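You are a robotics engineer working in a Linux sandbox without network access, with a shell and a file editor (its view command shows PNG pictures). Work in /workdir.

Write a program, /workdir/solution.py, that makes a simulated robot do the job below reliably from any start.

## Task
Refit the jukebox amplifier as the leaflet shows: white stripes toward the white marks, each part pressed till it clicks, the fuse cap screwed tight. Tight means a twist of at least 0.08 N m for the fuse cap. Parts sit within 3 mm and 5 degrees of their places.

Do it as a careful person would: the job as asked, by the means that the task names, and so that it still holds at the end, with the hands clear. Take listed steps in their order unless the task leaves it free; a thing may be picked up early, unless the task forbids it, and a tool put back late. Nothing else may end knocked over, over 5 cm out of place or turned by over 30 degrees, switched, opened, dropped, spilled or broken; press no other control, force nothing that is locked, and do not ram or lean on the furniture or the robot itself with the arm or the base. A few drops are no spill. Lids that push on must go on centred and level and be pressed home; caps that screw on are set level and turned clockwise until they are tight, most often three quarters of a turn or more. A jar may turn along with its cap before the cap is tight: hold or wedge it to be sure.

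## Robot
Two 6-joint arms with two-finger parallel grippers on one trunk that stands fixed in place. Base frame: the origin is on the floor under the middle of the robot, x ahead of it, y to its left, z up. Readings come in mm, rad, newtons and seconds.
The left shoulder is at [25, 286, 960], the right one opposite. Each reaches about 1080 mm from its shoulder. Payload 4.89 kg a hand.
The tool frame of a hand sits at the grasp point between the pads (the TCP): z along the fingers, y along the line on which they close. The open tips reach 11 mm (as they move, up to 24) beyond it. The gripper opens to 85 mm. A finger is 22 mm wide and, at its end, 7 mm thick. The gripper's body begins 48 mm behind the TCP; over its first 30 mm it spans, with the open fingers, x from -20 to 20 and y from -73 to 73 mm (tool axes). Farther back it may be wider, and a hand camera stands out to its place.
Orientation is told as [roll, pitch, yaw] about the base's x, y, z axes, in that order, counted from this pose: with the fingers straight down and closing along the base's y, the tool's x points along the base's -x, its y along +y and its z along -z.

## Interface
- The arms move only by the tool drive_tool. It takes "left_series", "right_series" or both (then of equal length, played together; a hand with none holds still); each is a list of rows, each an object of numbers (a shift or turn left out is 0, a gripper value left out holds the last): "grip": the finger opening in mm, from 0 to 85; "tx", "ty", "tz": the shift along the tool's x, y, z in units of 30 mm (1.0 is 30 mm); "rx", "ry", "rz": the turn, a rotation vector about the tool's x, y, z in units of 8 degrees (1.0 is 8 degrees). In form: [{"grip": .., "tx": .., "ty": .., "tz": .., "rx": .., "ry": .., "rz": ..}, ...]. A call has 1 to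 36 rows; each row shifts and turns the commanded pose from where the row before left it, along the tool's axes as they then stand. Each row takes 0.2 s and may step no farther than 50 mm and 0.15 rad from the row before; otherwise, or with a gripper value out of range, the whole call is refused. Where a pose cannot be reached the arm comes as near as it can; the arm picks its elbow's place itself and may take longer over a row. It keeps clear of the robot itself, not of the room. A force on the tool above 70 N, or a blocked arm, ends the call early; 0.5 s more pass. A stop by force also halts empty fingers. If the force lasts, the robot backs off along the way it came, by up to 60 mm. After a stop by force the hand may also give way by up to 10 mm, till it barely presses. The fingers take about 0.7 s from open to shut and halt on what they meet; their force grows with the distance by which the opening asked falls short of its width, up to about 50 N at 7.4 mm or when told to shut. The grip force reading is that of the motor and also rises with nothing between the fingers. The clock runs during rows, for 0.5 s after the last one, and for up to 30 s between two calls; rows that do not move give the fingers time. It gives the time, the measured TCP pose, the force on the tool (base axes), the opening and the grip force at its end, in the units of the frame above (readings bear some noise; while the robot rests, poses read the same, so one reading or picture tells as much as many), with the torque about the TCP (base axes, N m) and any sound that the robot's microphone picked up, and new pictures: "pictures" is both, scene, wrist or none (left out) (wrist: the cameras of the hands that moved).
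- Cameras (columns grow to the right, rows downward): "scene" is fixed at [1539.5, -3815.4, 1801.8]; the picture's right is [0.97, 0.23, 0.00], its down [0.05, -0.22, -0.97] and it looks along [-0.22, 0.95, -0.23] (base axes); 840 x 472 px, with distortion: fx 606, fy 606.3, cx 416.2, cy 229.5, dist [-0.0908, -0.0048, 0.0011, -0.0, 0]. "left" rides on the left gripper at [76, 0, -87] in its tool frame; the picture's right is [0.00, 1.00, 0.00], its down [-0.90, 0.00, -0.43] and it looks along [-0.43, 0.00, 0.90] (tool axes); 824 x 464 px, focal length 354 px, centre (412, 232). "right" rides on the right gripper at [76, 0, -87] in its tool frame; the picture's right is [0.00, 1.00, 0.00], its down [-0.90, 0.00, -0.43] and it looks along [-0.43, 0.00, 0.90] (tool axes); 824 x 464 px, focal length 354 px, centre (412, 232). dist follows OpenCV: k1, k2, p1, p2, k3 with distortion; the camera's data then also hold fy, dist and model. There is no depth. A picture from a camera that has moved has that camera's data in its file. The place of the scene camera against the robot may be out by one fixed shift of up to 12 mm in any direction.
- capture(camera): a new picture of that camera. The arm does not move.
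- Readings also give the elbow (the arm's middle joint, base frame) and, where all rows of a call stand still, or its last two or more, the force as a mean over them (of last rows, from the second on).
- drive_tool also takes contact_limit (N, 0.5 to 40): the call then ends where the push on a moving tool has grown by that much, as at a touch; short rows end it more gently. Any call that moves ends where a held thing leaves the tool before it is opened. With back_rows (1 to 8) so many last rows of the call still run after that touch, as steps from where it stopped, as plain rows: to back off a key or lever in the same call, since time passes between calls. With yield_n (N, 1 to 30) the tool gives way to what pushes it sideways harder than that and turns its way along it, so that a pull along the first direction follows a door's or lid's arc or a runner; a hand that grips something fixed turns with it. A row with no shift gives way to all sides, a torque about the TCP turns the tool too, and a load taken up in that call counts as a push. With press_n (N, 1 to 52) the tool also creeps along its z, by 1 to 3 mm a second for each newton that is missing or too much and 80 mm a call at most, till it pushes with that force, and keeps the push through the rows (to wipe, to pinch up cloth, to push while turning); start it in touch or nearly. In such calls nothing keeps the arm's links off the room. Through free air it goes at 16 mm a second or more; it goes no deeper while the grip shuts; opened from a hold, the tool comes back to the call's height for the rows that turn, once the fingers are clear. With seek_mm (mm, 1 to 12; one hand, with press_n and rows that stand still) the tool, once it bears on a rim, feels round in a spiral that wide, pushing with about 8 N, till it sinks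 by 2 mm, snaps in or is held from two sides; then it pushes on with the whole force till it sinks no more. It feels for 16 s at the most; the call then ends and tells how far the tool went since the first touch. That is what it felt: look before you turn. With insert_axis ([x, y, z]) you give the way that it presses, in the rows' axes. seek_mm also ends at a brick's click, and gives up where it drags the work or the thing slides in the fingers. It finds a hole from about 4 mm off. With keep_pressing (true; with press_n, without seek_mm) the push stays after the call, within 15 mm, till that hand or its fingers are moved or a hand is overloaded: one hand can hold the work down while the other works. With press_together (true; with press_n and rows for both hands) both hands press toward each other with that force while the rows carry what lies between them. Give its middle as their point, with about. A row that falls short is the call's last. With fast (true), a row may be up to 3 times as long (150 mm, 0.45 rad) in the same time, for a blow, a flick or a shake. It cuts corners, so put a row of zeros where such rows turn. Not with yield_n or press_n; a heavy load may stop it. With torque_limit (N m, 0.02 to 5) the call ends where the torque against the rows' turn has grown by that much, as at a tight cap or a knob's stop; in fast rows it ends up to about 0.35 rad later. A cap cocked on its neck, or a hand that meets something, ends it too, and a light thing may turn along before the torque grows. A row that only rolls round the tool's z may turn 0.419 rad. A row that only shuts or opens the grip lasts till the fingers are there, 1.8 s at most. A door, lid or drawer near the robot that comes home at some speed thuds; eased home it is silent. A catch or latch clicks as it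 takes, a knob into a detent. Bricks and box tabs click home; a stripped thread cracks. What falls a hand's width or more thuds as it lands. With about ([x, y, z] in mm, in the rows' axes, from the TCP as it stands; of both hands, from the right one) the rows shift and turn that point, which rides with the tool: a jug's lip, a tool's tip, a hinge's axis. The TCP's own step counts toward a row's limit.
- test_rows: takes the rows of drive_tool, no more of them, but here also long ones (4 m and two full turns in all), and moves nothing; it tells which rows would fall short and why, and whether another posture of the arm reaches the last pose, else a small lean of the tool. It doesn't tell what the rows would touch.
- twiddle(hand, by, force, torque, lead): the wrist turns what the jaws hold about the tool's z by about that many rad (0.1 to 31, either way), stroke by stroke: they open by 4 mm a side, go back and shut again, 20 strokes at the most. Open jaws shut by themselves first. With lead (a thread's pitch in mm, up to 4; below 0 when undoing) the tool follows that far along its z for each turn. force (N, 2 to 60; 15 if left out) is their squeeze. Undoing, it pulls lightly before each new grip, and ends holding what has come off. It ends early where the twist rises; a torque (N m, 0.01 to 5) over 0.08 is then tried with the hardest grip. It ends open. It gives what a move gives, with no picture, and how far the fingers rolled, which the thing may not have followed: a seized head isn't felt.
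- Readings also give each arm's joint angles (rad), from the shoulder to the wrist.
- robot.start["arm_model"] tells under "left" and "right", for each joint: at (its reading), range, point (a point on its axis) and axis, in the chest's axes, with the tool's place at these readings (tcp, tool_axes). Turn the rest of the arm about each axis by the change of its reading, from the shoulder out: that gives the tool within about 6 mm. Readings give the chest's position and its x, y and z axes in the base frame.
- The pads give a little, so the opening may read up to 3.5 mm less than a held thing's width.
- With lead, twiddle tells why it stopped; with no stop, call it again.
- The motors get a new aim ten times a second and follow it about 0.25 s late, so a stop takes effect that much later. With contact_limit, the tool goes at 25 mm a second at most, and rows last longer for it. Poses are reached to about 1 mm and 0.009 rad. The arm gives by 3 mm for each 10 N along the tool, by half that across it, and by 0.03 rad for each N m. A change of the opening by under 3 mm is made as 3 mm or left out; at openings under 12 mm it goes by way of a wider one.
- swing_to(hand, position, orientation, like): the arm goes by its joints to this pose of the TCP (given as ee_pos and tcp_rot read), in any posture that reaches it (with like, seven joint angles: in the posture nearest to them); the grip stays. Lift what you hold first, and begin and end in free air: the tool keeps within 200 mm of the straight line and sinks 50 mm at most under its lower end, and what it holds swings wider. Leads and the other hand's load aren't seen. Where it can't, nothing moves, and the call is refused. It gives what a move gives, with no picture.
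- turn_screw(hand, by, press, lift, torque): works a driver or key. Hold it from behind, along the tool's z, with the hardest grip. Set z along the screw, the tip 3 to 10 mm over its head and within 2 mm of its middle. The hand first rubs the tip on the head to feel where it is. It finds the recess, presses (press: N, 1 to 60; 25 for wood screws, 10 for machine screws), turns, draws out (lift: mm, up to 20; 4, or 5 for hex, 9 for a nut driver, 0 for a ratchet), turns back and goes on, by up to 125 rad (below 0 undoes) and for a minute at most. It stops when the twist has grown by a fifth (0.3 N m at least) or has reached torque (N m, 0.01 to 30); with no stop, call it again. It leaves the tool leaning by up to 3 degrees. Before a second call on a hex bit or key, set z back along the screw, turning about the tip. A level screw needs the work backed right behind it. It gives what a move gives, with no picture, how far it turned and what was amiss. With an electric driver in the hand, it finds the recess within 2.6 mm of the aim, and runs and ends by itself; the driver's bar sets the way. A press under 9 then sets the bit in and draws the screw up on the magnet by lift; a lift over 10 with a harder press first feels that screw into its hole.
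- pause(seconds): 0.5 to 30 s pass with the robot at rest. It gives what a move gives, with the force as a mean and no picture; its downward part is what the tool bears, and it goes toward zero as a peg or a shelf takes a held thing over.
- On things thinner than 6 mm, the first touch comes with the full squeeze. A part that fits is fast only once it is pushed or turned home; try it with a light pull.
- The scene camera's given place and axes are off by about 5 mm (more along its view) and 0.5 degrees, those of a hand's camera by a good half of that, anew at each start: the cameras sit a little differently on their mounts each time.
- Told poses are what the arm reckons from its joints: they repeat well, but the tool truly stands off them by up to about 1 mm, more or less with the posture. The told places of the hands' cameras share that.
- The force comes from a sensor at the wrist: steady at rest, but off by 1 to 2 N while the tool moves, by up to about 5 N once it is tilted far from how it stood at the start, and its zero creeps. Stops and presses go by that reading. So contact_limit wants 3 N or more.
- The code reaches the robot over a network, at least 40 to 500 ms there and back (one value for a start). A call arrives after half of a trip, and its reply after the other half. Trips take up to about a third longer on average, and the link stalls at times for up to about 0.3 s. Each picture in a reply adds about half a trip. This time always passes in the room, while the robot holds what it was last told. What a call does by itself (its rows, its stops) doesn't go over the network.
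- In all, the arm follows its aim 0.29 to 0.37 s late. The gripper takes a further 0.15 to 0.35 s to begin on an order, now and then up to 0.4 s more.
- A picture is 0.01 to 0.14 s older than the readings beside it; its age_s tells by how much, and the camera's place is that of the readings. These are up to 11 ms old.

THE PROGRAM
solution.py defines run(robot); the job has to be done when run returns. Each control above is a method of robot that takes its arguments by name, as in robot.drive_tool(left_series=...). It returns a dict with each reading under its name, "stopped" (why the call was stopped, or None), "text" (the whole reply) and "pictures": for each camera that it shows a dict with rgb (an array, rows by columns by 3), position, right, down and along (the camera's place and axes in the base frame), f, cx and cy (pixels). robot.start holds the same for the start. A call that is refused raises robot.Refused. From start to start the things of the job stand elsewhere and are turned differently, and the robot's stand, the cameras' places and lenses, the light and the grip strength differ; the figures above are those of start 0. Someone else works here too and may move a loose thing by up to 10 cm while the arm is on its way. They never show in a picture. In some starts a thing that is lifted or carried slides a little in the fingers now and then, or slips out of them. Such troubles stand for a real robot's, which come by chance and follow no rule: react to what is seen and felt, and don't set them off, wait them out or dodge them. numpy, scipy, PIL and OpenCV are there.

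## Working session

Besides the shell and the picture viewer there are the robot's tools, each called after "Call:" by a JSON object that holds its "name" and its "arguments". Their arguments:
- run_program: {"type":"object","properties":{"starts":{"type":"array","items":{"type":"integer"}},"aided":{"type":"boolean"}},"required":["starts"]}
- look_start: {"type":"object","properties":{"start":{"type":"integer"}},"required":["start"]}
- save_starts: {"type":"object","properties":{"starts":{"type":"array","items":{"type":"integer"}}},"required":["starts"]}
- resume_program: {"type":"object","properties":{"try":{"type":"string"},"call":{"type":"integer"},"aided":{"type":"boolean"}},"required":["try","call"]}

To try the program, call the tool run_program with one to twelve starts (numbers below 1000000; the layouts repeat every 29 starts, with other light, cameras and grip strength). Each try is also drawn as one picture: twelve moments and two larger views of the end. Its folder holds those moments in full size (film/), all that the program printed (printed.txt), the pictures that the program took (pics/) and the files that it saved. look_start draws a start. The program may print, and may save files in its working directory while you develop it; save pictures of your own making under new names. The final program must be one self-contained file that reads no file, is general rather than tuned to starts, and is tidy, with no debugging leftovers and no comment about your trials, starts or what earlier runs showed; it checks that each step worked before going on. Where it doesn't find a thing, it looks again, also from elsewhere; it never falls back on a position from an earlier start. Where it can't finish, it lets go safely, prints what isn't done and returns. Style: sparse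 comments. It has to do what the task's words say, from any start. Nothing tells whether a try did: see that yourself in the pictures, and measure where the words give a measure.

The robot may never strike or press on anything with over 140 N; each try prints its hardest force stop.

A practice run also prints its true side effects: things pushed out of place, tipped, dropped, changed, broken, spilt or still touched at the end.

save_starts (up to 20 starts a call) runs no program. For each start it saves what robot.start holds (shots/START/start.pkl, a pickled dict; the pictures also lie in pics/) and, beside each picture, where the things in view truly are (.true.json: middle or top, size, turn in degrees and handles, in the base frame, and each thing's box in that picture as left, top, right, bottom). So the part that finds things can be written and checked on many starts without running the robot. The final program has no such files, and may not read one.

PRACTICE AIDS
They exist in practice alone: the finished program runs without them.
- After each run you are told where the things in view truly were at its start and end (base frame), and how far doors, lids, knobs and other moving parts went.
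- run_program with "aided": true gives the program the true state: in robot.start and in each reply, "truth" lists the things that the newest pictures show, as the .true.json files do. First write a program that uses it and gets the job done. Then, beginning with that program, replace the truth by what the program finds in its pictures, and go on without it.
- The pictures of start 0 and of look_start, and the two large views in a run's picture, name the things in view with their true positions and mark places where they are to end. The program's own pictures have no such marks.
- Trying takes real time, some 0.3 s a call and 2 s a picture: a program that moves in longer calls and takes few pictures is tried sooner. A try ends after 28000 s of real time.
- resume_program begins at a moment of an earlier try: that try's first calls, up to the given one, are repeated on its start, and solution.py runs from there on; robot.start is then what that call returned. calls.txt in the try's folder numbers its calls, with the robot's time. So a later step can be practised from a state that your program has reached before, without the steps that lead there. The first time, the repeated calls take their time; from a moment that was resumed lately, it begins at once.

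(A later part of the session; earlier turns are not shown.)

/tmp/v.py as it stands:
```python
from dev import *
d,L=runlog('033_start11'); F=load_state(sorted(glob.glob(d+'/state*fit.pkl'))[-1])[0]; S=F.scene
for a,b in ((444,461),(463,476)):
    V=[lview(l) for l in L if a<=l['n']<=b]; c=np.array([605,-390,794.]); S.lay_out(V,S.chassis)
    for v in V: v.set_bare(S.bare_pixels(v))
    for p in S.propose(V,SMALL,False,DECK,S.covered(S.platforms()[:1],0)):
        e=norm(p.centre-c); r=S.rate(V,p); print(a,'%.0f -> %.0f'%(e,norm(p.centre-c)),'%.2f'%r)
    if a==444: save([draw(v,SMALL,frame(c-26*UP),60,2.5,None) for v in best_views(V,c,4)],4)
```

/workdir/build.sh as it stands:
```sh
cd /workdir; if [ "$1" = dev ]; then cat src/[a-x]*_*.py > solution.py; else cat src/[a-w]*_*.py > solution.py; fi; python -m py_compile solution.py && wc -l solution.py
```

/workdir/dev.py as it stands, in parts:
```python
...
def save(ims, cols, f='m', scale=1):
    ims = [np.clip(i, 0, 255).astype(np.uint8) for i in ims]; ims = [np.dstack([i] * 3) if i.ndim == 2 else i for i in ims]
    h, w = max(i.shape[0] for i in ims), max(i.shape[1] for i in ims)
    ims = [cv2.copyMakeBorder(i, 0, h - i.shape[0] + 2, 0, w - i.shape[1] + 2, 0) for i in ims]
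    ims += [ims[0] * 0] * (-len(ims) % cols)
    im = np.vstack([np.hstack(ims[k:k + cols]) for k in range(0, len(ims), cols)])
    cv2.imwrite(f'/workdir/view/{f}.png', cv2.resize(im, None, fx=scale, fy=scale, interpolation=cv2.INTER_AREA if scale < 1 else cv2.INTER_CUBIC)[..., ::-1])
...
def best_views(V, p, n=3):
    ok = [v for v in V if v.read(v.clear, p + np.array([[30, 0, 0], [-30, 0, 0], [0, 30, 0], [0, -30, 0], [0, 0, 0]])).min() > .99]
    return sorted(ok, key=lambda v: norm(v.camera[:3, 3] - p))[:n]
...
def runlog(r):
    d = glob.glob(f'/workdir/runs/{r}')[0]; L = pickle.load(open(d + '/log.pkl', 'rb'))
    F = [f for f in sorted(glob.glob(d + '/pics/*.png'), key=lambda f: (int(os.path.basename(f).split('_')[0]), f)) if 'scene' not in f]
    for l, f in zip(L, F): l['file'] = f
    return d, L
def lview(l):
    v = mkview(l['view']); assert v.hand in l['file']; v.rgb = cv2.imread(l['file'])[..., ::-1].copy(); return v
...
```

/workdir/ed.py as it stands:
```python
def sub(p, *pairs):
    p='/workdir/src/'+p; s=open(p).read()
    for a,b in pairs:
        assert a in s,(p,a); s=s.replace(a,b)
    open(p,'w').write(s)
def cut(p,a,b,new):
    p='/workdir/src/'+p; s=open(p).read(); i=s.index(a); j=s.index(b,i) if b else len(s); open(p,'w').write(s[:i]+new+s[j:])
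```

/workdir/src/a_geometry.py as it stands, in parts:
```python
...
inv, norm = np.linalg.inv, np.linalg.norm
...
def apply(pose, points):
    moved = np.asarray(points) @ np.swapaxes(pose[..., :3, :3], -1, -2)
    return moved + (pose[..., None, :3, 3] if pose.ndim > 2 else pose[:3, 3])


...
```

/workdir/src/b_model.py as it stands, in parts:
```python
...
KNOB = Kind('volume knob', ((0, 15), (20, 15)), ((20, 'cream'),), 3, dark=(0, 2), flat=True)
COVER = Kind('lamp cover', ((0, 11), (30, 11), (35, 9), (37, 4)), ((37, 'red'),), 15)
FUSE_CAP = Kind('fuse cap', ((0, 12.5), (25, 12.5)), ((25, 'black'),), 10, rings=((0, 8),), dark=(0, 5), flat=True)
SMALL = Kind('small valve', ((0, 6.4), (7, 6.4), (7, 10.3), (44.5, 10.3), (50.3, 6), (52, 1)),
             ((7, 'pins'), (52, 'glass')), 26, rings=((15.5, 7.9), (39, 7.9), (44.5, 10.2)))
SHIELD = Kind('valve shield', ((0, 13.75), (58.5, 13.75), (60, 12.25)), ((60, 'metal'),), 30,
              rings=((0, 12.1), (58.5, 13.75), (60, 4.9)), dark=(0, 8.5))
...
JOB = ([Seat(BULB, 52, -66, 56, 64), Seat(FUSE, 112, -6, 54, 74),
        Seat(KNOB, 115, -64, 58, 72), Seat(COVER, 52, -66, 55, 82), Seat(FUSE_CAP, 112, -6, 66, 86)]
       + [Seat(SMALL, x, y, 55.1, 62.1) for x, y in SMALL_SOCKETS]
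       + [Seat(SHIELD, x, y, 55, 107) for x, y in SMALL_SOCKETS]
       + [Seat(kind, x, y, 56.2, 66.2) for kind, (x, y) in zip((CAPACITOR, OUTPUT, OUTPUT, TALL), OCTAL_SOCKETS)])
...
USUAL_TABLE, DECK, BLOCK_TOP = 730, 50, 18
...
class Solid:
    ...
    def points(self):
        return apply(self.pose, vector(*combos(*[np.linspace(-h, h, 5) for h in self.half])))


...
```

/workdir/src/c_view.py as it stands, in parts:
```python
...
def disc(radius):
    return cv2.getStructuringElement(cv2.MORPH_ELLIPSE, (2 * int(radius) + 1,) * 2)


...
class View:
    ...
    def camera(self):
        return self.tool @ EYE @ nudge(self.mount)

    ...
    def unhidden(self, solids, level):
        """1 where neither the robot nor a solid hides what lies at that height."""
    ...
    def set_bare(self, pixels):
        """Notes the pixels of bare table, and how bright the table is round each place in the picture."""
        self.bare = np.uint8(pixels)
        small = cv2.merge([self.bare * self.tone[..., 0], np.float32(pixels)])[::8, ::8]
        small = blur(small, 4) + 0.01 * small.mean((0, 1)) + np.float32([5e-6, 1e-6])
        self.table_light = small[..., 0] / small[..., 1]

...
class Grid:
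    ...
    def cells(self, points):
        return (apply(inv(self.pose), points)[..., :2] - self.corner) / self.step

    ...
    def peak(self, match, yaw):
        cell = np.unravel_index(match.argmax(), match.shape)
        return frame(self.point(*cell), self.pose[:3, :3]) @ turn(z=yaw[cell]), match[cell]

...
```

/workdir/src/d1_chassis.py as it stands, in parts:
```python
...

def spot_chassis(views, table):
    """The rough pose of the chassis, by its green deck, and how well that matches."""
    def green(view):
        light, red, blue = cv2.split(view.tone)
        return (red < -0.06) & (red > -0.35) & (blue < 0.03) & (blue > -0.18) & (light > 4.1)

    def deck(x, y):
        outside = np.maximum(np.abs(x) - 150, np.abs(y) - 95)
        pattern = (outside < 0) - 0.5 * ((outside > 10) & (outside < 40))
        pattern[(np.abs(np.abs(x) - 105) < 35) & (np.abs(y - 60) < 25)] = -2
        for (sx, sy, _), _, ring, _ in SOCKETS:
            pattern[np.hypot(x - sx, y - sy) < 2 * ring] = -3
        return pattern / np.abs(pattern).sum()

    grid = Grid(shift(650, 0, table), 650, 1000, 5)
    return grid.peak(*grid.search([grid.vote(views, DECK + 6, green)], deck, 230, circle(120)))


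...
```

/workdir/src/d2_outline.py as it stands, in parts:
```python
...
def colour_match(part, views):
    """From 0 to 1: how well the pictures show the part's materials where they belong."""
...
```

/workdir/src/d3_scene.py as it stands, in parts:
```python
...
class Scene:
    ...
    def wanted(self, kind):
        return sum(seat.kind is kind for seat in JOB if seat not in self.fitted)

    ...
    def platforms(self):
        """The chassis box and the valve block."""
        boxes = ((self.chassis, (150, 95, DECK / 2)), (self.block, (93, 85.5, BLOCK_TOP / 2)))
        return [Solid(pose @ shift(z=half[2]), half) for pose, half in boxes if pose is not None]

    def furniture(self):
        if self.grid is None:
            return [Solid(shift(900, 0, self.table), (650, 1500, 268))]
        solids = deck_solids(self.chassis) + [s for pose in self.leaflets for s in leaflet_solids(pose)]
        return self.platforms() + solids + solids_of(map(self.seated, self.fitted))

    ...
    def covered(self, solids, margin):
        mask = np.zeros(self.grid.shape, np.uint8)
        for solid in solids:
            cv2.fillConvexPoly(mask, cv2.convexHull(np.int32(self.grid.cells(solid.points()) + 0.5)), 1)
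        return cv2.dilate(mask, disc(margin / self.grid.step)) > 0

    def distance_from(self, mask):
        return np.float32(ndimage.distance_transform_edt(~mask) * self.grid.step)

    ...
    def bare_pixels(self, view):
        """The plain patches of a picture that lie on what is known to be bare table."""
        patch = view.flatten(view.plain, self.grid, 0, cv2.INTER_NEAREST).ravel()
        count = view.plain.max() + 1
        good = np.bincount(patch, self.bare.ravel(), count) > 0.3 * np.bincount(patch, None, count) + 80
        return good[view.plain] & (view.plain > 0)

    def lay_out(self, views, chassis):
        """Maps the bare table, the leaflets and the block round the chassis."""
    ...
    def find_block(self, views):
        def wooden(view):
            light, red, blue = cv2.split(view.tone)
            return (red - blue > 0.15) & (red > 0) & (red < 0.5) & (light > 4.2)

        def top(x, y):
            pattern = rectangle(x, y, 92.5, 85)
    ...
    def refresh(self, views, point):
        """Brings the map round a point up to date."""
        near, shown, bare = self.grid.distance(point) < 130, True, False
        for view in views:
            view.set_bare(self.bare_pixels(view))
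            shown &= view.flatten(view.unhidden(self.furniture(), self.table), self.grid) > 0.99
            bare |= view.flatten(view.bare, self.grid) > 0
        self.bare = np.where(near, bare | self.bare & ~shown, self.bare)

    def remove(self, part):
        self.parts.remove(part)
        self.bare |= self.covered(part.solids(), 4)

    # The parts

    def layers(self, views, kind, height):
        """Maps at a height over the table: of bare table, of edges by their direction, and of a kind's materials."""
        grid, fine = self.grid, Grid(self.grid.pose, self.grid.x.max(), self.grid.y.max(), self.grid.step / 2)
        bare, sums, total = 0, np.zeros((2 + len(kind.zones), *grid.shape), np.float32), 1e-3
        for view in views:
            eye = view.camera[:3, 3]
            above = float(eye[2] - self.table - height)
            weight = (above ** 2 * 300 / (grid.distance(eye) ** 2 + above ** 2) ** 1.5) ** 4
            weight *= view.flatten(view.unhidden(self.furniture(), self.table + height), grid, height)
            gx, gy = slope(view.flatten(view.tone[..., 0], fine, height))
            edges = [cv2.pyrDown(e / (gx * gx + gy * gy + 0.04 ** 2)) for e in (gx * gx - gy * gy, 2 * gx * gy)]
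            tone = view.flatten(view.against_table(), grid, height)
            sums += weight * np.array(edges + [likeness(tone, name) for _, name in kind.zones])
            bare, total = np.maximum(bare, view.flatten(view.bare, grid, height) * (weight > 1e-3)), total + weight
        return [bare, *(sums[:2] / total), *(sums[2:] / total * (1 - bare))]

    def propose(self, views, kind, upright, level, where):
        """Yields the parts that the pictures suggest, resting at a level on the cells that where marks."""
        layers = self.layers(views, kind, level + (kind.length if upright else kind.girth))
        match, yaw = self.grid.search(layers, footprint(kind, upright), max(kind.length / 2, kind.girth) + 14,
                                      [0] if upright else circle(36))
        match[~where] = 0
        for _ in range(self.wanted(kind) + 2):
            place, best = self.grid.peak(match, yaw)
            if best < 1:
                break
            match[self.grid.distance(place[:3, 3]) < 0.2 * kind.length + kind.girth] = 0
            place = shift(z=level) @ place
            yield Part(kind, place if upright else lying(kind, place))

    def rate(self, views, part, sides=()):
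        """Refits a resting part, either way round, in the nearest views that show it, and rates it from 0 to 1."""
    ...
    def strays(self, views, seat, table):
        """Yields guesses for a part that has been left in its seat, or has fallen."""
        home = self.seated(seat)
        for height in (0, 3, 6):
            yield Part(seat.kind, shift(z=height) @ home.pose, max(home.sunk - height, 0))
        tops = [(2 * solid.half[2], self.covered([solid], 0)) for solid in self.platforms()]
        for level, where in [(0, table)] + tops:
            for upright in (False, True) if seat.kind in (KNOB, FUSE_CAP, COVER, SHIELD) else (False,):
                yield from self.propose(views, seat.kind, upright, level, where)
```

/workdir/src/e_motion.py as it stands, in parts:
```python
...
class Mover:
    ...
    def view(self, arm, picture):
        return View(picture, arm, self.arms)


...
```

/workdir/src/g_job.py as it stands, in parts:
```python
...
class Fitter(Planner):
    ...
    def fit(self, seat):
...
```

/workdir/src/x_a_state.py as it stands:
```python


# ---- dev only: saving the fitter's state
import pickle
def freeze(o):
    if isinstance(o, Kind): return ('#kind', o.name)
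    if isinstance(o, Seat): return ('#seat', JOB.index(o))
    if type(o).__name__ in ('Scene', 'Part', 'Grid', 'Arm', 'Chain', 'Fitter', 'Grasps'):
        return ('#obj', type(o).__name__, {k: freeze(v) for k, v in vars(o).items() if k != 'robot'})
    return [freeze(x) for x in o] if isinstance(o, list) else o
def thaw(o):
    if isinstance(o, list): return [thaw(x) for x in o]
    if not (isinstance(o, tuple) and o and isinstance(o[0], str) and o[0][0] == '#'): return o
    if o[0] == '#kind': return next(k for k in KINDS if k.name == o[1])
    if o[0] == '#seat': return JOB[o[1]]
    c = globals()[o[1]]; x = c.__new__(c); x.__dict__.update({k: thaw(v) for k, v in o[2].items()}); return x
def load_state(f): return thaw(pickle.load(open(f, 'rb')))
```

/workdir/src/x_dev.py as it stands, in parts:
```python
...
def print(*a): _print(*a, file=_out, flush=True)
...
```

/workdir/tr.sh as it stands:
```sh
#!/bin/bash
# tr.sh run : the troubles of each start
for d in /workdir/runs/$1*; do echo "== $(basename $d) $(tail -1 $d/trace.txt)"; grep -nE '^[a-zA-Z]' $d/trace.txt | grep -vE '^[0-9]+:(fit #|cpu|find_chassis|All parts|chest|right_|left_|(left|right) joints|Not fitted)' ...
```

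View /workdir/view/m.png

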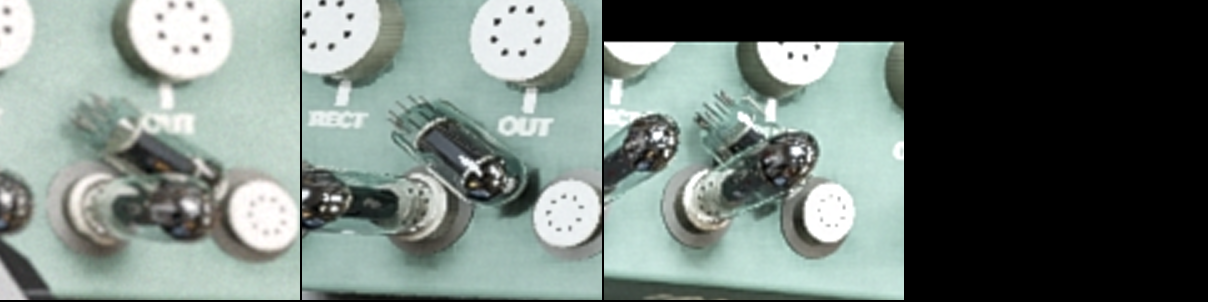

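```bash
cd /workdir && ./py - <<'EOF'
from ed import *
sub('d3_scene.py', ("""        for _ in range(self.wanted(kind) + 2):
            place, best = self.grid.peak(match, yaw)
            if best < 1:
""", """        for _ in range(self.wanted(kind) + (5 if level else 2)):
            place, best = self.grid.peak(match, yaw)
            if best < (0.4 if level else 1):
"""))
EOF
sed -i "s/e=norm(p.centre-c); r=S.rate(V,p); print(a,'%.0f -> %.0f'%(e,norm(p.centre-c)),'%.2f'%r)/e=norm(p.centre-c); r=S.rate(V,p); print(a,'%.0f -> %.0f'%(e,norm(p.centre-c)),'%.2f'%r,'col %.2f'%colour_match(p,best_views(V,p.centre)),apply(inv(S.chassis),p.centre))/" /tmp/v.py; ./py /tmp/v.py
```

```text
444 195 -> 197 0.14 col 0.31 [139.75 -92.65  60.19]
444 154 -> 154 0.25 col 0.67 [-149.16   74.58   60.53]
444 244 -> 241 0.19 col 0.40 [148.03  94.03  60.21]
444 203 -> 205 0.08 col 0.18 [151.37 -78.32  60.39]
444 226 -> 224 0.12 col 0.26 [148.42  58.8   60.08]
444 62 -> 60 0.08 col 0.25 [-17.88 -92.91  60.49]
463 233 -> 232 0.09 col 0.17 [148.77  75.64  60.57]
463 239 -> 238 0.07 col 0.29 [142.    97.09  60.36]
463 223 -> 222 0.08 col 0.21 [149.96  52.26  60.42]
463 75 -> 75 0.09 col 0.37 [-105.78  -93.73   60.08]
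463 213 -> 213 0.05 col 0.12 [150.29  27.41  59.97]
463 206 -> 207 0.04 col 0.09 [150.15   6.29  60.46]
```

```bash
cd /workdir && ./py - <<'EOF'
from ed import *
sub('d1_chassis.py', ('''def spot_chassis(views, table):
    """The rough pose of the chassis, by its green deck, and how well that matches."""
    def green(view):
        light, red, blue = cv2.split(view.tone)
        return (red < -0.06) & (red > -0.35) & (blue < 0.03) & (blue > -0.18) & (light > 4.1)

''', '''def green(view):
    light, red, blue = cv2.split(view.tone)
    return (red < -0.06) & (red > -0.35) & (blue < 0.03) & (blue > -0.18) & (light > 4.1)


def wooden(view):
    light, red, blue = cv2.split(view.tone)
    return (red - blue > 0.15) & (red > 0) & (red < 0.5) & (light > 4.2)


def spot_chassis(views, table):
    """The rough pose of the chassis, by its green deck, and how well that matches."""
'''))
sub('d3_scene.py', ('''        def wooden(view):
            light, red, blue = cv2.split(view.tone)
            return (red - blue > 0.15) & (red > 0) & (red < 0.5) & (light > 4.2)

''', ''))
cut('d3_scene.py', "        tops = [(2 * solid", None, '''        for view in views:
            view.bare = view.bare | cv2.morphologyEx(np.uint8(green(view) | wooden(view)), cv2.MORPH_OPEN, disc(4))
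        taken = self.covered(self.furniture()[len(self.platforms()):], 4)
        tops = [(2 * box.half[2], (self.distance_from(~self.covered([box], 0)) > 12) & ~taken) for box in self.platforms()]
        for level, where in [(0, table)] + tops:
            for upright in (False, True) if seat.kind in (KNOB, FUSE_CAP, COVER, SHIELD) else (False,):
                yield from self.propose(views, seat.kind, upright, level, where)


''')
EOF
cat > /tmp/v.py <<'EOF'
from dev import *
d,L=runlog('033_start11'); F=load_state(sorted(glob.glob(d+'/state*fit.pkl'))[-1])[0]; S=F.scene
for a,b in ((444,461),(463,476),(478,491)):
    V=[lview(l) for l in L if a<=l['n']<=b]; c=np.array([605,-390,794.]); S.lay_out(V,S.chassis)
    for v in V: v.set_bare(S.bare_pixels(v))
    for p in S.strays(V,JOB[7],S.bare&False):
        e=norm(p.centre-c); r=S.rate(V,p)
        if r>.2 or e<25: print(a,'%.0f -> %.0f'%(e,norm(p.centre-c)),'%.2f'%r,'col %.2f'%colour_match(p,best_views(V,p.centre)),apply(inv(S.chassis),p.centre))
    if a==444:
        Ls=S.layers(V,SMALL,DECK+10); i,j=np.int32(S.grid.cells(c))[::-1]; save([l[i-50:i+50,j-50:j+50]*(255 if k not in (1,2) else 127)+127*(k in(1,2)) for k,l in enumerate(Ls)],5,scale=3)
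EOF
./py /tmp/v.py
```

```text
(no output)
```

View /workdir/view/m.png

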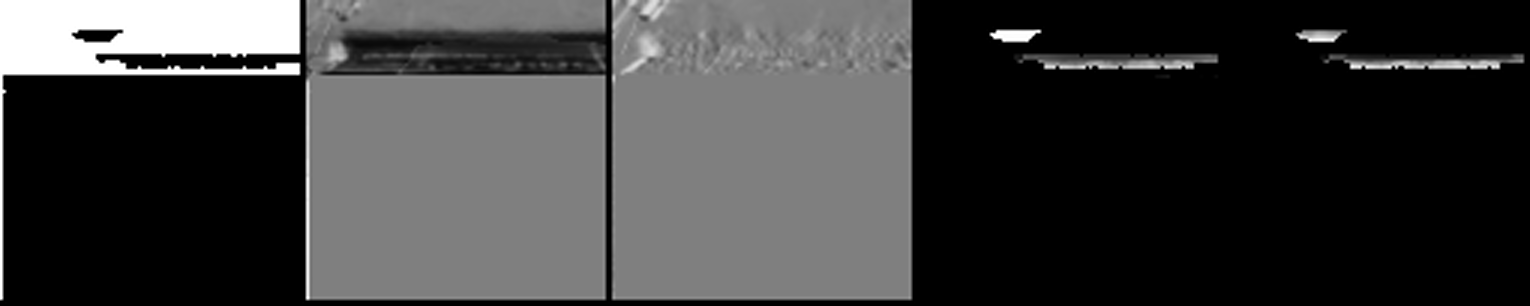

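```bash
cd /workdir && ./py - <<'EOF'
from ed import *
sub('d3_scene.py', ("def layers(self, views, kind, height):", "def layers(self, views, kind, level, height):"),
("""        for view in views:
            eye = view.camera[:3, 3]
""", """        solids = [solid for solid in self.furniture() if solid.points()[:, 2].max() > self.table + level + 1]
        for view in views:
            eye = view.camera[:3, 3]
"""),
("view.unhidden(self.furniture(), self.table + height)", "view.unhidden(solids, self.table + height)"),
("self.layers(views, kind, level + (", "self.layers(views, kind, level, level + ("),
("(5 if level else 2)", "2"), ("(0.4 if level else 1)", "(0.6 if level else 1)"))
EOF
sed -i 's/S.layers(V,SMALL,DECK+10)/S.layers(V,SMALL,DECK,DECK+10)/' /tmp/v.py; ./py /tmp/v.py
```

```text
444 6 -> 5 0.33 col 0.52 [-50.75 -42.93  60.56]
444 21 -> 24 0.16 col 0.41 [-31.52 -56.67  60.35]
463 6 -> 7 0.36 col 0.51 [-47.01 -46.05  60.21]
478 6 -> 5 0.37 col 0.57 [-50.06 -45.52  60.97]
```

```bash
cd /workdir && (timeout 560 ./py t/d.py 1 6 11 15 8 2 > /tmp/o1 2>&1 & timeout 560 ./py t/d.py 19 5 20 14 24 28 > /tmp/o2 2>&1; wait; cat /tmp/o1 /tmp/o2); bash build.sh dev
```

```text
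1 small valve  [52, 52] r c6.8 p 90 s 44 w21 play16 > p120 s 15 w21 z80 > p  0 s 33 w21 z77 seat show z162  t 0.7 8.5 0.7 0.4
6 small valve  [52, 52] r c4.7 p 75 s 14 w21 play16 > p  0 s 32 w21 z65 seat show z165  t 1.0 2.7 0.3 0.4
6 capacitor    [104, 0] r c7.3 p 16 s 53 w34 play16 RELAY True show z141  t 1.2 0.0 0.9 0.3
8 small valve  [52, 52] r c8.1 p105 s 32 w21 play5 > p120 s  6 w21 z78 > p  0 s 31 w21 z77 seat show z134  t 0.9 0.7 1.2 0.3
2 pilot bulb   [26, 26] l c9.0 p105 s 19 w10 play8 RELAY True show z151  t 0.3 0.6 0.5 0.2
19 pilot bulb   [26, 26] r c6.3 p120 s 19 w10 play16 RELAY True show z149  t 0.3 0.1 0.7 0.5
19 small valve drag right [ 15.3  -50.22   0.  ] 0.0 0.5556076306705713
5 small valve  [52, 24] r c9.1 p 90 s 26 w52 play16 > p 16 s 31 w21 z86 seat show z155  t 0.4 0.2 0.5 0.2
20 small valve  [24, 52] r c6.1 p 90 s 38 w21 play16 > p120 s 14 w21 z73 > p  0 s 27 w21 z75 seat show z126  t 0.5 0.5 0.8 0.4
14 small valve  [52, 52] r c5.9 p 90 s 35 w21 play16 > p105 s 10 w21 z104 > p  0 s 28 w21 z97 seat show z132  t 1.2 1.2 1.3 0.4
14 small valve drag right [ 8.71 13.42  0.  ] 45.00000000000001 9.222023287350664
14 small valve  [52, 52] r c9.2 p 60 s 37 w21 play16 > p105 s 12 w21 z101 > p  0 s 29 w21 z153 seat show z163  t 0.7 24.6 16.0 0.4
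14 small valve  [52, 52] r c7.8 p 60 s  4 w21 play16 > p  0 s 31 w21 z49 seat show z168  t 0.8 3.4 0.3 0.4
24 small valve drag right [-5.5  52.21  0.  ] 29.99999999999999 7.238389420755311
24 small valve  [52, 24] r c7.2 p 90 s 26 w52 play16 > p 90 s 14 w21 z125 > p 16 s 33 w21 z81 seat show z123  t 0.5 0.2 2.3 0.3
28 small valve  [52, 52] r c7.9 p105 s 43 w21 play8 > p120 s 14 w21 z99 > p  0 s 27 w21 z140 seat show z125  t 0.9 0.3 0.8 0.3
2138 solution.py
```

Call:
{"name": "run_program", "arguments": {"starts": [11,15,14,24,28,20,3,7], "aided": true}}

```text
start 11: the program ran to its end; ended at 2225 s after 1066 calls; force stops 0; side effects: none; picture: runs/034_start11/film.png
truly, at the start (base frame, mm): amplifier chassis middle [647.0, -441.0, 787.0], turned -92.0 degrees; cartridge fuse middle [473.0, -648.0, 750.0], turned -90.0 degrees; small valve middle [422.0, -630.0, 740.0], turned 90.0 degrees; valve shield middle [407.0, -210.0, 744.0], turned 27.0 degrees; small valve middle [507.0, -427.0, 740.0], turned -45.0 degrees; valve shield middle [583.0, -163.0, 744.0], turned -59.0 degrees; small valve middle [408.0, -707.0, 740.0], turned -142.0 degrees; valve shield middle [492.0, -305.0, 744.0], turned 126.0 degrees; capacitor middle [446.0, -861.0, 749.0], turned -126.0 degrees; tall valve middle [761.0, -779.0, 750.0], turned 129.0 degrees; output valve middle [465.0, -510.0, 746.0], turned 67.0 degrees; output valve middle [714.0, -664.0, 746.0], turned 173.0 degrees; fuse cap middle [412.0, -329.0, 742.0], turned 88.0 degrees; pilot bulb middle [468.0, -573.0, 735.0], turned -67.0 degrees; lamp cover middle [493.0, -229.0, 741.0], turned -22.0 degrees; volume knob middle [484.0, -134.0, 740.0], turned 171.0 degrees
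truly, at the end (base frame, mm): amplifier chassis middle [647.0, -441.0, 787.0], turned -92.0 degrees; small valve middle [585.0, -374.0, 811.0], turned -136.0 degrees; valve shield middle [583.0, -429.0, 815.0], turned -116.0 degrees; small valve middle [586.0, -319.0, 811.0], turned -121.0 degrees; valve shield middle [585.0, -374.0, 815.0], turned -56.0 degrees; valve shield middle [586.0, -319.0, 815.0], turned -77.0 degrees; capacitor middle [716.0, -442.0, 825.0], turned -92.0 degrees; tall valve middle [650.0, -336.0, 839.0], turned -91.0 degrees; output valve middle [646.0, -476.0, 830.0], turned -91.0 degrees; output valve middle [648.0, -406.0, 830.0], turned -91.0 degrees; fuse cap middle [638.0, -553.0, 809.0], turned -64.0 degrees; lamp cover middle [580.0, -491.0, 804.0], turned 150.0 degrees; volume knob middle [580.0, -554.0, 798.0], turned 86.0 degrees; valve block middle [535.0, -703.0, 739.0], turned -90.0 degrees
fitted 15

start 15: the program ran to its end; ended at 2010 s after 891 calls; force stops 0; side effects: none; picture: runs/034_start15/film.png
truly, at the start (base frame, mm): amplifier chassis middle [663.0, 137.0, 787.0], turned 133.0 degrees; cartridge fuse middle [806.0, -260.0, 750.0], turned -49.0 degrees; small valve middle [712.0, -150.0, 740.0], turned -105.0 degrees; valve shield middle [517.0, 47.0, 744.0], turned 137.0 degrees; small valve middle [943.0, -121.0, 740.0], turned -167.0 degrees; valve shield middle [429.0, 137.0, 744.0], turned -41.0 degrees; small valve middle [634.0, -132.0, 740.0], turned 172.0 degrees; valve shield middle [599.0, -52.0, 744.0], turned 42.0 degrees; capacitor middle [731.0, -333.0, 747.0], turned 87.0 degrees; tall valve middle [802.0, -374.0, 750.0], turned 19.0 degrees; output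 valve middle [769.0, -161.0, 746.0], turned 119.0 degrees; output valve middle [835.0, -429.0, 746.0], turned 170.0 degrees; fuse cap middle [689.0, -86.0, 742.0], turned 124.0 degrees; pilot bulb middle [726.0, -273.0, 735.0], turned 38.0 degrees; volume knob middle [644.0, -233.0, 740.0], turned 61.0 degrees; round dog treat middle [909.0, -470.0, 736.0], turned -45.0 degrees
truly, at the end (base frame, mm): amplifier chassis middle [663.0, 137.0, 787.0], turned 133.0 degrees; valve shield middle [754.0, 132.0, 815.0], turned 47.0 degrees; small valve middle [791.0, 92.0, 811.0], turned -93.0 degrees; valve shield middle [791.0, 92.0, 815.0], turned 24.0 degrees; small valve middle [754.0, 132.0, 811.0], turned 157.0 degrees; valve shield middle [717.0, 173.0, 815.0], turned -14.0 degrees; capacitor middle [613.0, 90.0, 825.0], turned 133.0 degrees; tall valve middle [734.0, 60.0, 839.0], turned 134.0 degrees; output valve middle [687.0, 111.0, 830.0], turned 133.0 degrees; output valve middle [639.0, 163.0, 830.0], turned 133.0 degrees
fitted 15

start 14: the program ran to its end; ended at 930 s after 313 calls; force stops 0; side effects: none; picture: runs/034_start14/film.png
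truly, at the start (base frame, mm): amplifier chassis middle [741.0, 76.0, 787.0], turned -45.0 degrees; cartridge fuse middle [793.0, -194.0, 750.0], turned -45.0 degrees; small valve middle [1033.0, -170.0, 740.0], turned -10.0 degrees; valve shield middle [621.0, -123.0, 744.0], turned -112.0 degrees; small valve middle [964.0, -110.0, 740.0], turned -33.0 degrees; valve shield middle [613.0, 323.0, 744.0], turned 153.0 degrees; small valve middle [943.0, -324.0, 740.0], turned 71.0 degrees; valve shield middle [529.0, 36.0, 744.0], turned 36.0 degrees; capacitor middle [786.0, -312.0, 747.0], turned -130.0 degrees; tall valve middle [918.0, -147.0, 791.0], turned -75.0 degrees; output valve middle [672.0, -214.0, 746.0], turned -176.0 degrees; fuse cap middle [593.0, -17.0, 742.0], turned 124.0 degrees; pilot bulb middle [770.0, -228.0, 735.0], turned 140.0 degrees; lamp cover middle [418.0, 102.0, 741.0], turned 125.0 degrees; volume knob middle [495.0, 132.0, 740.0], turned 80.0 degrees; valve block middle [875.0, -190.0, 739.0], turned -45.0 degrees
truly, at the end (base frame, mm): amplifier chassis middle [741.0, 76.0, 787.0], turned -45.0 degrees; cartridge fuse middle [793.0, -194.0, 750.0], turned -45.0 degrees; valve shield middle [621.0, -123.0, 744.0], turned -112.0 degrees; valve shield middle [613.0, 323.0, 744.0], turned 153.0 degrees; valve shield middle [529.0, 36.0, 744.0], turned 36.0 degrees; capacitor middle [786.0, -312.0, 747.0], turned -130.0 degrees; tall valve middle [918.0, -147.0, 791.0], turned -75.0 degrees; output valve middle [672.0, -214.0, 746.0], turned -176.0 degrees; output valve middle [930.0, -23.0, 746.0], turned -80.0 degrees; fuse cap middle [593.0, -17.0, 742.0], turned 124.0 degrees; pilot bulb middle [770.0, -228.0, 735.0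], turned 140.0 degrees; lamp cover middle [418.0, 102.0, 741.0], turned 125.0 degrees; volume knob middle [495.0, 132.0, 740.0], turned 80.0 degrees
fitted 0

start 24: the program ran to its end; ended at 2966 s after 1039 calls; force stops 0; side effects: none; picture: runs/034_start24/film.png
truly, at the start (base frame, mm): amplifier chassis middle [747.0, 159.0, 787.0], turned 136.0 degrees; cartridge fuse middle [828.0, -159.0, 750.0], turned -45.0 degrees; small valve middle [800.0, -67.0, 740.0], turned 39.0 degrees; valve shield middle [657.0, 377.0, 744.0], turned 36.0 degrees; small valve middle [1014.0, -114.0, 740.0], turned 24.0 degrees; valve shield middle [568.0, -12.0, 744.0], turned 89.0 degrees; small valve middle [942.0, 12.0, 740.0], turned 3.0 degrees; valve shield middle [617.0, 79.0, 744.0], turned -86.0 degrees; capacitor middle [949.0, -332.0, 747.0], turned -104.0 degrees; tall valve middle [746.0, -192.0, 750.0], turned 54.0 degrees; output valve middle [712.0, -57.0, 746.0], turned -80.0 degrees; output valve middle [634.0, -90.0, 746.0], turned -88.0 degrees; fuse cap middle [589.0, 282.0, 742.0], turned -113.0 degrees; pilot bulb middle [543.0, 84.0, 735.0], turned -118.0 degrees; lamp cover middle [601.0, 426.0, 741.0], turned 86.0 degrees; volume knob middle [526.0, 236.0, 740.0], turned -54.0 degrees
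truly, at the end (base frame, mm): amplifier chassis middle [747.0, 159.0, 787.0], turned 136.0 degrees; small valve middle [877.0, 121.0, 811.0], turned -87.0 degrees; valve shield middle [657.0, 377.0, 744.0], turned 36.0 degrees; valve shield middle [568.0, -12.0, 744.0], turned 89.0 degrees; small valve middle [838.0, 160.0, 811.0], turned -34.0 degrees; valve shield middle [625.0, 33.0, 744.0], turned -95.0 degrees; capacitor middle [949.0, -332.0, 747.0], turned -104.0 degrees; tall valve middle [746.0, -192.0, 750.0], turned 54.0 degrees; output valve middle [712.0, -57.0, 746.0], turned -80.0 degrees; output valve middle [634.0, -90.0, 746.0], turned -88.0 degrees; fuse cap middle [670.0, 240.0, 809.0], turned -18.0 degrees; lamp cover middle [755.0, 242.0, 804.0], turned -44.0 degrees; volume knob middle [708.0, 284.0, 798.0], turned 44.0 degrees
fitted 7

start 28: the program ran to its end; ended at 1813 s after 800 calls; force stops 0; side effects: none; picture: runs/034_start28/film.png
truly, at the start (base frame, mm): amplifier chassis middle [775.0, 86.0, 787.0], turned -50.0 degrees; cartridge fuse middle [798.0, -194.0, 750.0], turned -47.0 degrees; small valve middle [570.0, -36.0, 740.0], turned 67.0 degrees; valve shield middle [684.0, -58.0, 744.0], turned 46.0 degrees; small valve middle [998.0, -163.0, 740.0], turned 11.0 degrees; valve shield middle [547.0, 87.0, 744.0], turned -65.0 degrees; small valve middle [738.0, -107.0, 740.0], turned -99.0 degrees; valve shield middle [415.0, 82.0, 744.0], turned 16.0 degrees; capacitor middle [623.0, -90.0, 747.0], turned -135.0 degrees; tall valve middle [726.0, -260.0, 750.0], turned 99.0 degrees; output valve middle [878.0, -100.0, 782.0], turned -2.0 degrees; output valve middle [996.0, -34.0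, 746.0], turned 28.0 degrees; fuse cap middle [582.0, 353.0, 742.0], turned -146.0 degrees; pilot bulb middle [779.0, -341.0, 735.0], turned 112.0 degrees; lamp cover middle [577.0, 220.0, 741.0], turned 97.0 degrees; volume knob middle [579.0, -140.0, 740.0], turned 152.0 degrees
truly, at the end (base frame, mm): amplifier chassis middle [775.0, 86.0, 787.0], turned -50.0 degrees; small valve middle [649.0, 136.0, 811.0], turned -180.0 degrees; valve shield middle [649.0, 136.0, 815.0], turned -120.0 degrees; valve shield middle [684.0, 94.0, 815.0], turned -100.0 degrees; small valve middle [684.0, 94.0, 811.0], turned -34.0 degrees; valve shield middle [720.0, 52.0, 815.0], turned -115.0 degrees; capacitor middle [827.0, 130.0, 825.0], turned -49.0 degrees; tall valve middle [707.0, 166.0, 839.0], turned -51.0 degrees; output valve middle [798.0, 59.0, 830.0], turned -56.0 degrees; output valve middle [752.0, 112.0, 830.0], turned -49.0 degrees; fuse cap middle [843.0, -4.0, 809.0], turned -57.0 degrees; lamp cover middle [758.0, 3.0, 804.0], turned 128.0 degrees; volume knob middle [800.0, -44.0, 798.0], turned 18.0 degrees
fitted 15

start 20: the program ran to its end; ended at 1938 s after 873 calls; force stops 0; side effects: none; picture: runs/034_start20/film.png
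truly, at the start (base frame, mm): amplifier chassis middle [707.0, -457.0, 787.0], turned -95.0 degrees; cartridge fuse middle [523.0, -698.0, 750.0], turned -90.0 degrees; small valve middle [461.0, -654.0, 740.0], turned 142.0 degrees; valve shield middle [625.0, -143.0, 744.0], turned -79.0 degrees; small valve middle [416.0, -840.0, 740.0], turned -102.0 degrees; valve shield middle [484.0, -151.0, 744.0], turned -31.0 degrees; small valve middle [458.0, -698.0, 740.0], turned 84.0 degrees; valve shield middle [709.0, -227.0, 744.0], turned 10.0 degrees; capacitor middle [460.0, -570.0, 747.0], turned -32.0 degrees; tall valve middle [885.0, -722.0, 750.0], turned 80.0 degrees; output valve middle [439.0, -334.0, 746.0], turned -102.0 degrees; output valve middle [521.0, -465.0, 746.0], turned 62.0 degrees; fuse cap middle [856.0, -195.0, 742.0], turned 168.0 degrees; pilot bulb middle [435.0, -390.0, 735.0], turned -81.0 degrees; lamp cover middle [735.0, -137.0, 741.0], turned 109.0 degrees; volume knob middle [565.0, -340.0, 740.0], turned 7.0 degrees
truly, at the end (base frame, mm): amplifier chassis middle [707.0, -457.0, 787.0], turned -95.0 degrees; valve shield middle [644.0, -442.0, 815.0], turned -105.0 degrees; valve shield middle [649.0, -387.0, 815.0], turned -142.0 degrees; small valve middle [644.0, -442.0, 811.0], turned 44.0 degrees; valve shield middle [653.0, -332.0, 815.0], turned 130.0 degrees; capacitor middle [775.0, -462.0, 825.0], turned -95.0 degrees; tall valve middle [716.0, -352.0, 839.0], turned -95.0 degrees; output valve middle [705.0, -492.0, 830.0], turned -95.0 degrees; fuse cap middle [693.0, -568.0, 809.0], turned 58.0 degrees; lamp cover middle [637.0, -503.0, 804.0], turned 179.0 degrees; volume knob middle [634.0, -566.0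, 798.0], turned -130.0 degrees
fitted 15

start 3: the program ran to its end; ended at 2531 s after 949 calls; force stops 0; side effects: none; picture: runs/034_start3/film.png
truly, at the start (base frame, mm): amplifier chassis middle [742.0, 171.0, 787.0], turned -41.0 degrees; cartridge fuse middle [793.0, -124.0, 750.0], turned -45.0 degrees; small valve middle [997.0, -15.0, 740.0], turned 64.0 degrees; valve shield middle [380.0, 185.0, 744.0], turned -99.0 degrees; small valve middle [764.0, -57.0, 740.0], turned 115.0 degrees; valve shield middle [521.0, 309.0, 744.0], turned -134.0 degrees; small valve middle [707.0, -7.0, 740.0], turned -131.0 degrees; valve shield middle [524.0, 57.0, 744.0], turned -44.0 degrees; capacitor middle [1015.0, -108.0, 747.0], turned 20.0 degrees; tall valve middle [923.0, -282.0, 753.0], turned -177.0 degrees; output valve middle [934.0, 39.0, 746.0], turned 59.0 degrees; output valve middle [660.0, -33.0, 746.0], turned -20.0 degrees; fuse cap middle [465.0, 70.0, 742.0], turned 156.0 degrees; pilot bulb middle [576.0, 119.0, 735.0], turned -67.0 degrees; lamp cover middle [649.0, 411.0, 741.0], turned 163.0 degrees; volume knob middle [476.0, 225.0, 740.0], turned 141.0 degrees
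truly, at the end (base frame, mm): amplifier chassis middle [742.0, 171.0, 787.0], turned -41.0 degrees; small valve middle [610.0, 202.0, 811.0], turned -146.0 degrees; valve shield middle [693.0, 130.0, 815.0], turned 76.0 degrees; small valve middle [693.0, 130.0, 811.0], turned 64.0 degrees; valve shield middle [651.0, 166.0, 815.0], turned 134.0 degrees; small valve middle [651.0, 166.0, 811.0], turned 128.0 degrees; valve shield middle [610.0, 202.0, 815.0], turned 103.0 degrees; capacitor middle [1015.0, -108.0, 747.0], turned 20.0 degrees; tall valve middle [923.0, -282.0, 753.0], turned -177.0 degrees; output valve middle [934.0, 39.0, 746.0], turned 59.0 degrees; output valve middle [660.0, -33.0, 746.0], turned -20.0 degrees; fuse cap middle [823.0, 93.0, 809.0], turned -119.0 degrees; lamp cover middle [738.0, 87.0, 804.0], turned 14.0 degrees; volume knob middle [787.0, 47.0, 798.0], turned -119.0 degrees
fitted 11

start 7: the program ran to its end; ended at 1781 s after 823 calls; force stops 1, the hardest at 70 N; side effects: none; picture: runs/034_start7/film.png
truly, at the start (base frame, mm): amplifier chassis middle [724.0, -18.0, 787.0], turned -45.0 degrees; cartridge fuse middle [755.0, -301.0, 750.0], turned -43.0 degrees; small valve middle [615.0, -235.0, 740.0], turned -163.0 degrees; valve shield middle [515.0, 85.0, 744.0], turned 23.0 degrees; small valve middle [790.0, -407.0, 740.0], turned -47.0 degrees; valve shield middle [577.0, 135.0, 744.0], turned -27.0 degrees; small valve middle [941.0, -168.0, 740.0], turned -17.0 degrees; valve shield middle [533.0, -92.0, 744.0], turned -136.0 degrees; capacitor middle [896.0, -98.0, 747.0], turned 109.0 degrees; tall valve middle [704.0, -394.0, 750.0], turned -139.0 degrees; output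 valve middle [605.0, -162.0, 746.0], turned -176.0 degrees; output valve middle [884.0, -425.0, 746.0], turned -78.0 degrees; fuse cap middle [520.0, -190.0, 742.0], turned 44.0 degrees; pilot bulb middle [674.0, -258.0, 735.0], turned 83.0 degrees; lamp cover middle [451.0, -19.0, 741.0], turned 35.0 degrees; volume knob middle [387.0, 14.0, 740.0], turned 174.0 degrees
truly, at the end (base frame, mm): amplifier chassis middle [725.0, -18.0, 787.0], turned -45.0 degrees; small valve middle [633.0, -18.0, 811.0], turned 130.0 degrees; valve shield middle [633.0, -18.0, 815.0], turned 110.0 degrees; valve shield middle [594.0, 21.0, 815.0], turned 134.0 degrees; small valve middle [594.0, 21.0, 811.0], turned 167.0 degrees; valve shield middle [672.0, -57.0, 815.0], turned -180.0 degrees; capacitor middle [773.0, 30.0, 825.0], turned -45.0 degrees; tall valve middle [650.0, 56.0, 839.0], turned -45.0 degrees; output valve middle [700.0, 6.0, 830.0], turned -45.0 degrees; output valve middle [749.0, -43.0, 830.0], turned -49.0 degrees; fuse cap middle [799.0, -102.0, 809.0], turned -172.0 degrees; lamp cover middle [715.0, -102.0, 804.0], turned 50.0 degrees; volume knob middle [761.0, -145.0, 798.0], turned -31.0 degrees
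fitted 15
```

```bash
cd /workdir && bash tr.sh 034 130; head -12 runs/034_start14/trace.txt | cut -c1-200
```

```text
== 034_start11 cpu 156 clock 2225.4
5:pilot bulb: it is not where it was seen
39:fuse: it does not go in
207:capacitor: the part slipped out
260:output valve: it has slid in the fingers
== 034_start14 cpu 303 clock 929.6
2:pilot bulb: none is in sight
10:pilot bulb: something is in the way
12:pilot bulb: none is in sight
20:pilot bulb: something is in the way
22:pilot bulb: none is in sight
28:pilot bulb: something is in the way
36:pilot bulb: none is in sight
44:pilot bulb: something is in the way
45:Stopped: the pilot bulb could not be fitted.
== 034_start15 cpu 169 clock 2009.9
59:fuse cap: the fingers missed it
171:valve shield: the part cannot be reached
== 034_start20 cpu 127 clock 1937.5
10:pilot bulb: no clear way for the left arm
== 034_start24 cpu 491 clock 2965.7
10:pilot bulb: the part slipped out
12:pilot bulb: none is in sight
14:pilot bulb: it is not where it was seen
20:pilot bulb: something is in the way
157:small valve: it cannot be picked up
163:small valve: something is in the way
224:Stopped: the small valve could not be fitted.
== 034_start28 cpu 137 clock 1812.5
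210:tall valve: it is not where it was seen
212:tall valve: none is in sight
== 034_start3 cpu 257 clock 2530.8
175:capacitor: something is in the way
242:Stopped: the capacitor could not be fitted.
== 034_start7 cpu 127 clock 1781.3
224:tall valve: the part slipped out
find_chassis #1-41 32s table 730.2, 11 parts []
pilot bulb: none is in sight
 take_stock #43-57 25s table 730.2, 11 parts [('valve shield', 5), ('output valve', 452)]
pilot bulb: none is in sight
 take_stock #59-75 21s table 730.2, 15 parts [('capacitor', 8), ('output valve', 7)]
 locate #76-80 0s 0.69 err [ 0.9 -0.5  0.6] tilt 90/90 yaw -43/140.0
 plan_pick #81-80 0s c 4.0 right p90 s2 w10 play 5
    still 0.61 err [ 0.9 -0.5  0.6] tilt 90/90 yaw -43/140.0
   #84 r {'contact_limit': 6} z 767.2 F [-0.6, -0.2, 2.1] w 15.1   stopped in row 7 (right hand): the force on the tool changed by as much as was asked; the commanded pose now lies on the row's line, 
pilot bulb: something is in the way
 take_stock #87-105 26s table 730.2, 11 parts [('valve shield', 5), ('valve shield', 5)]
pilot bulb: none is in sight
```

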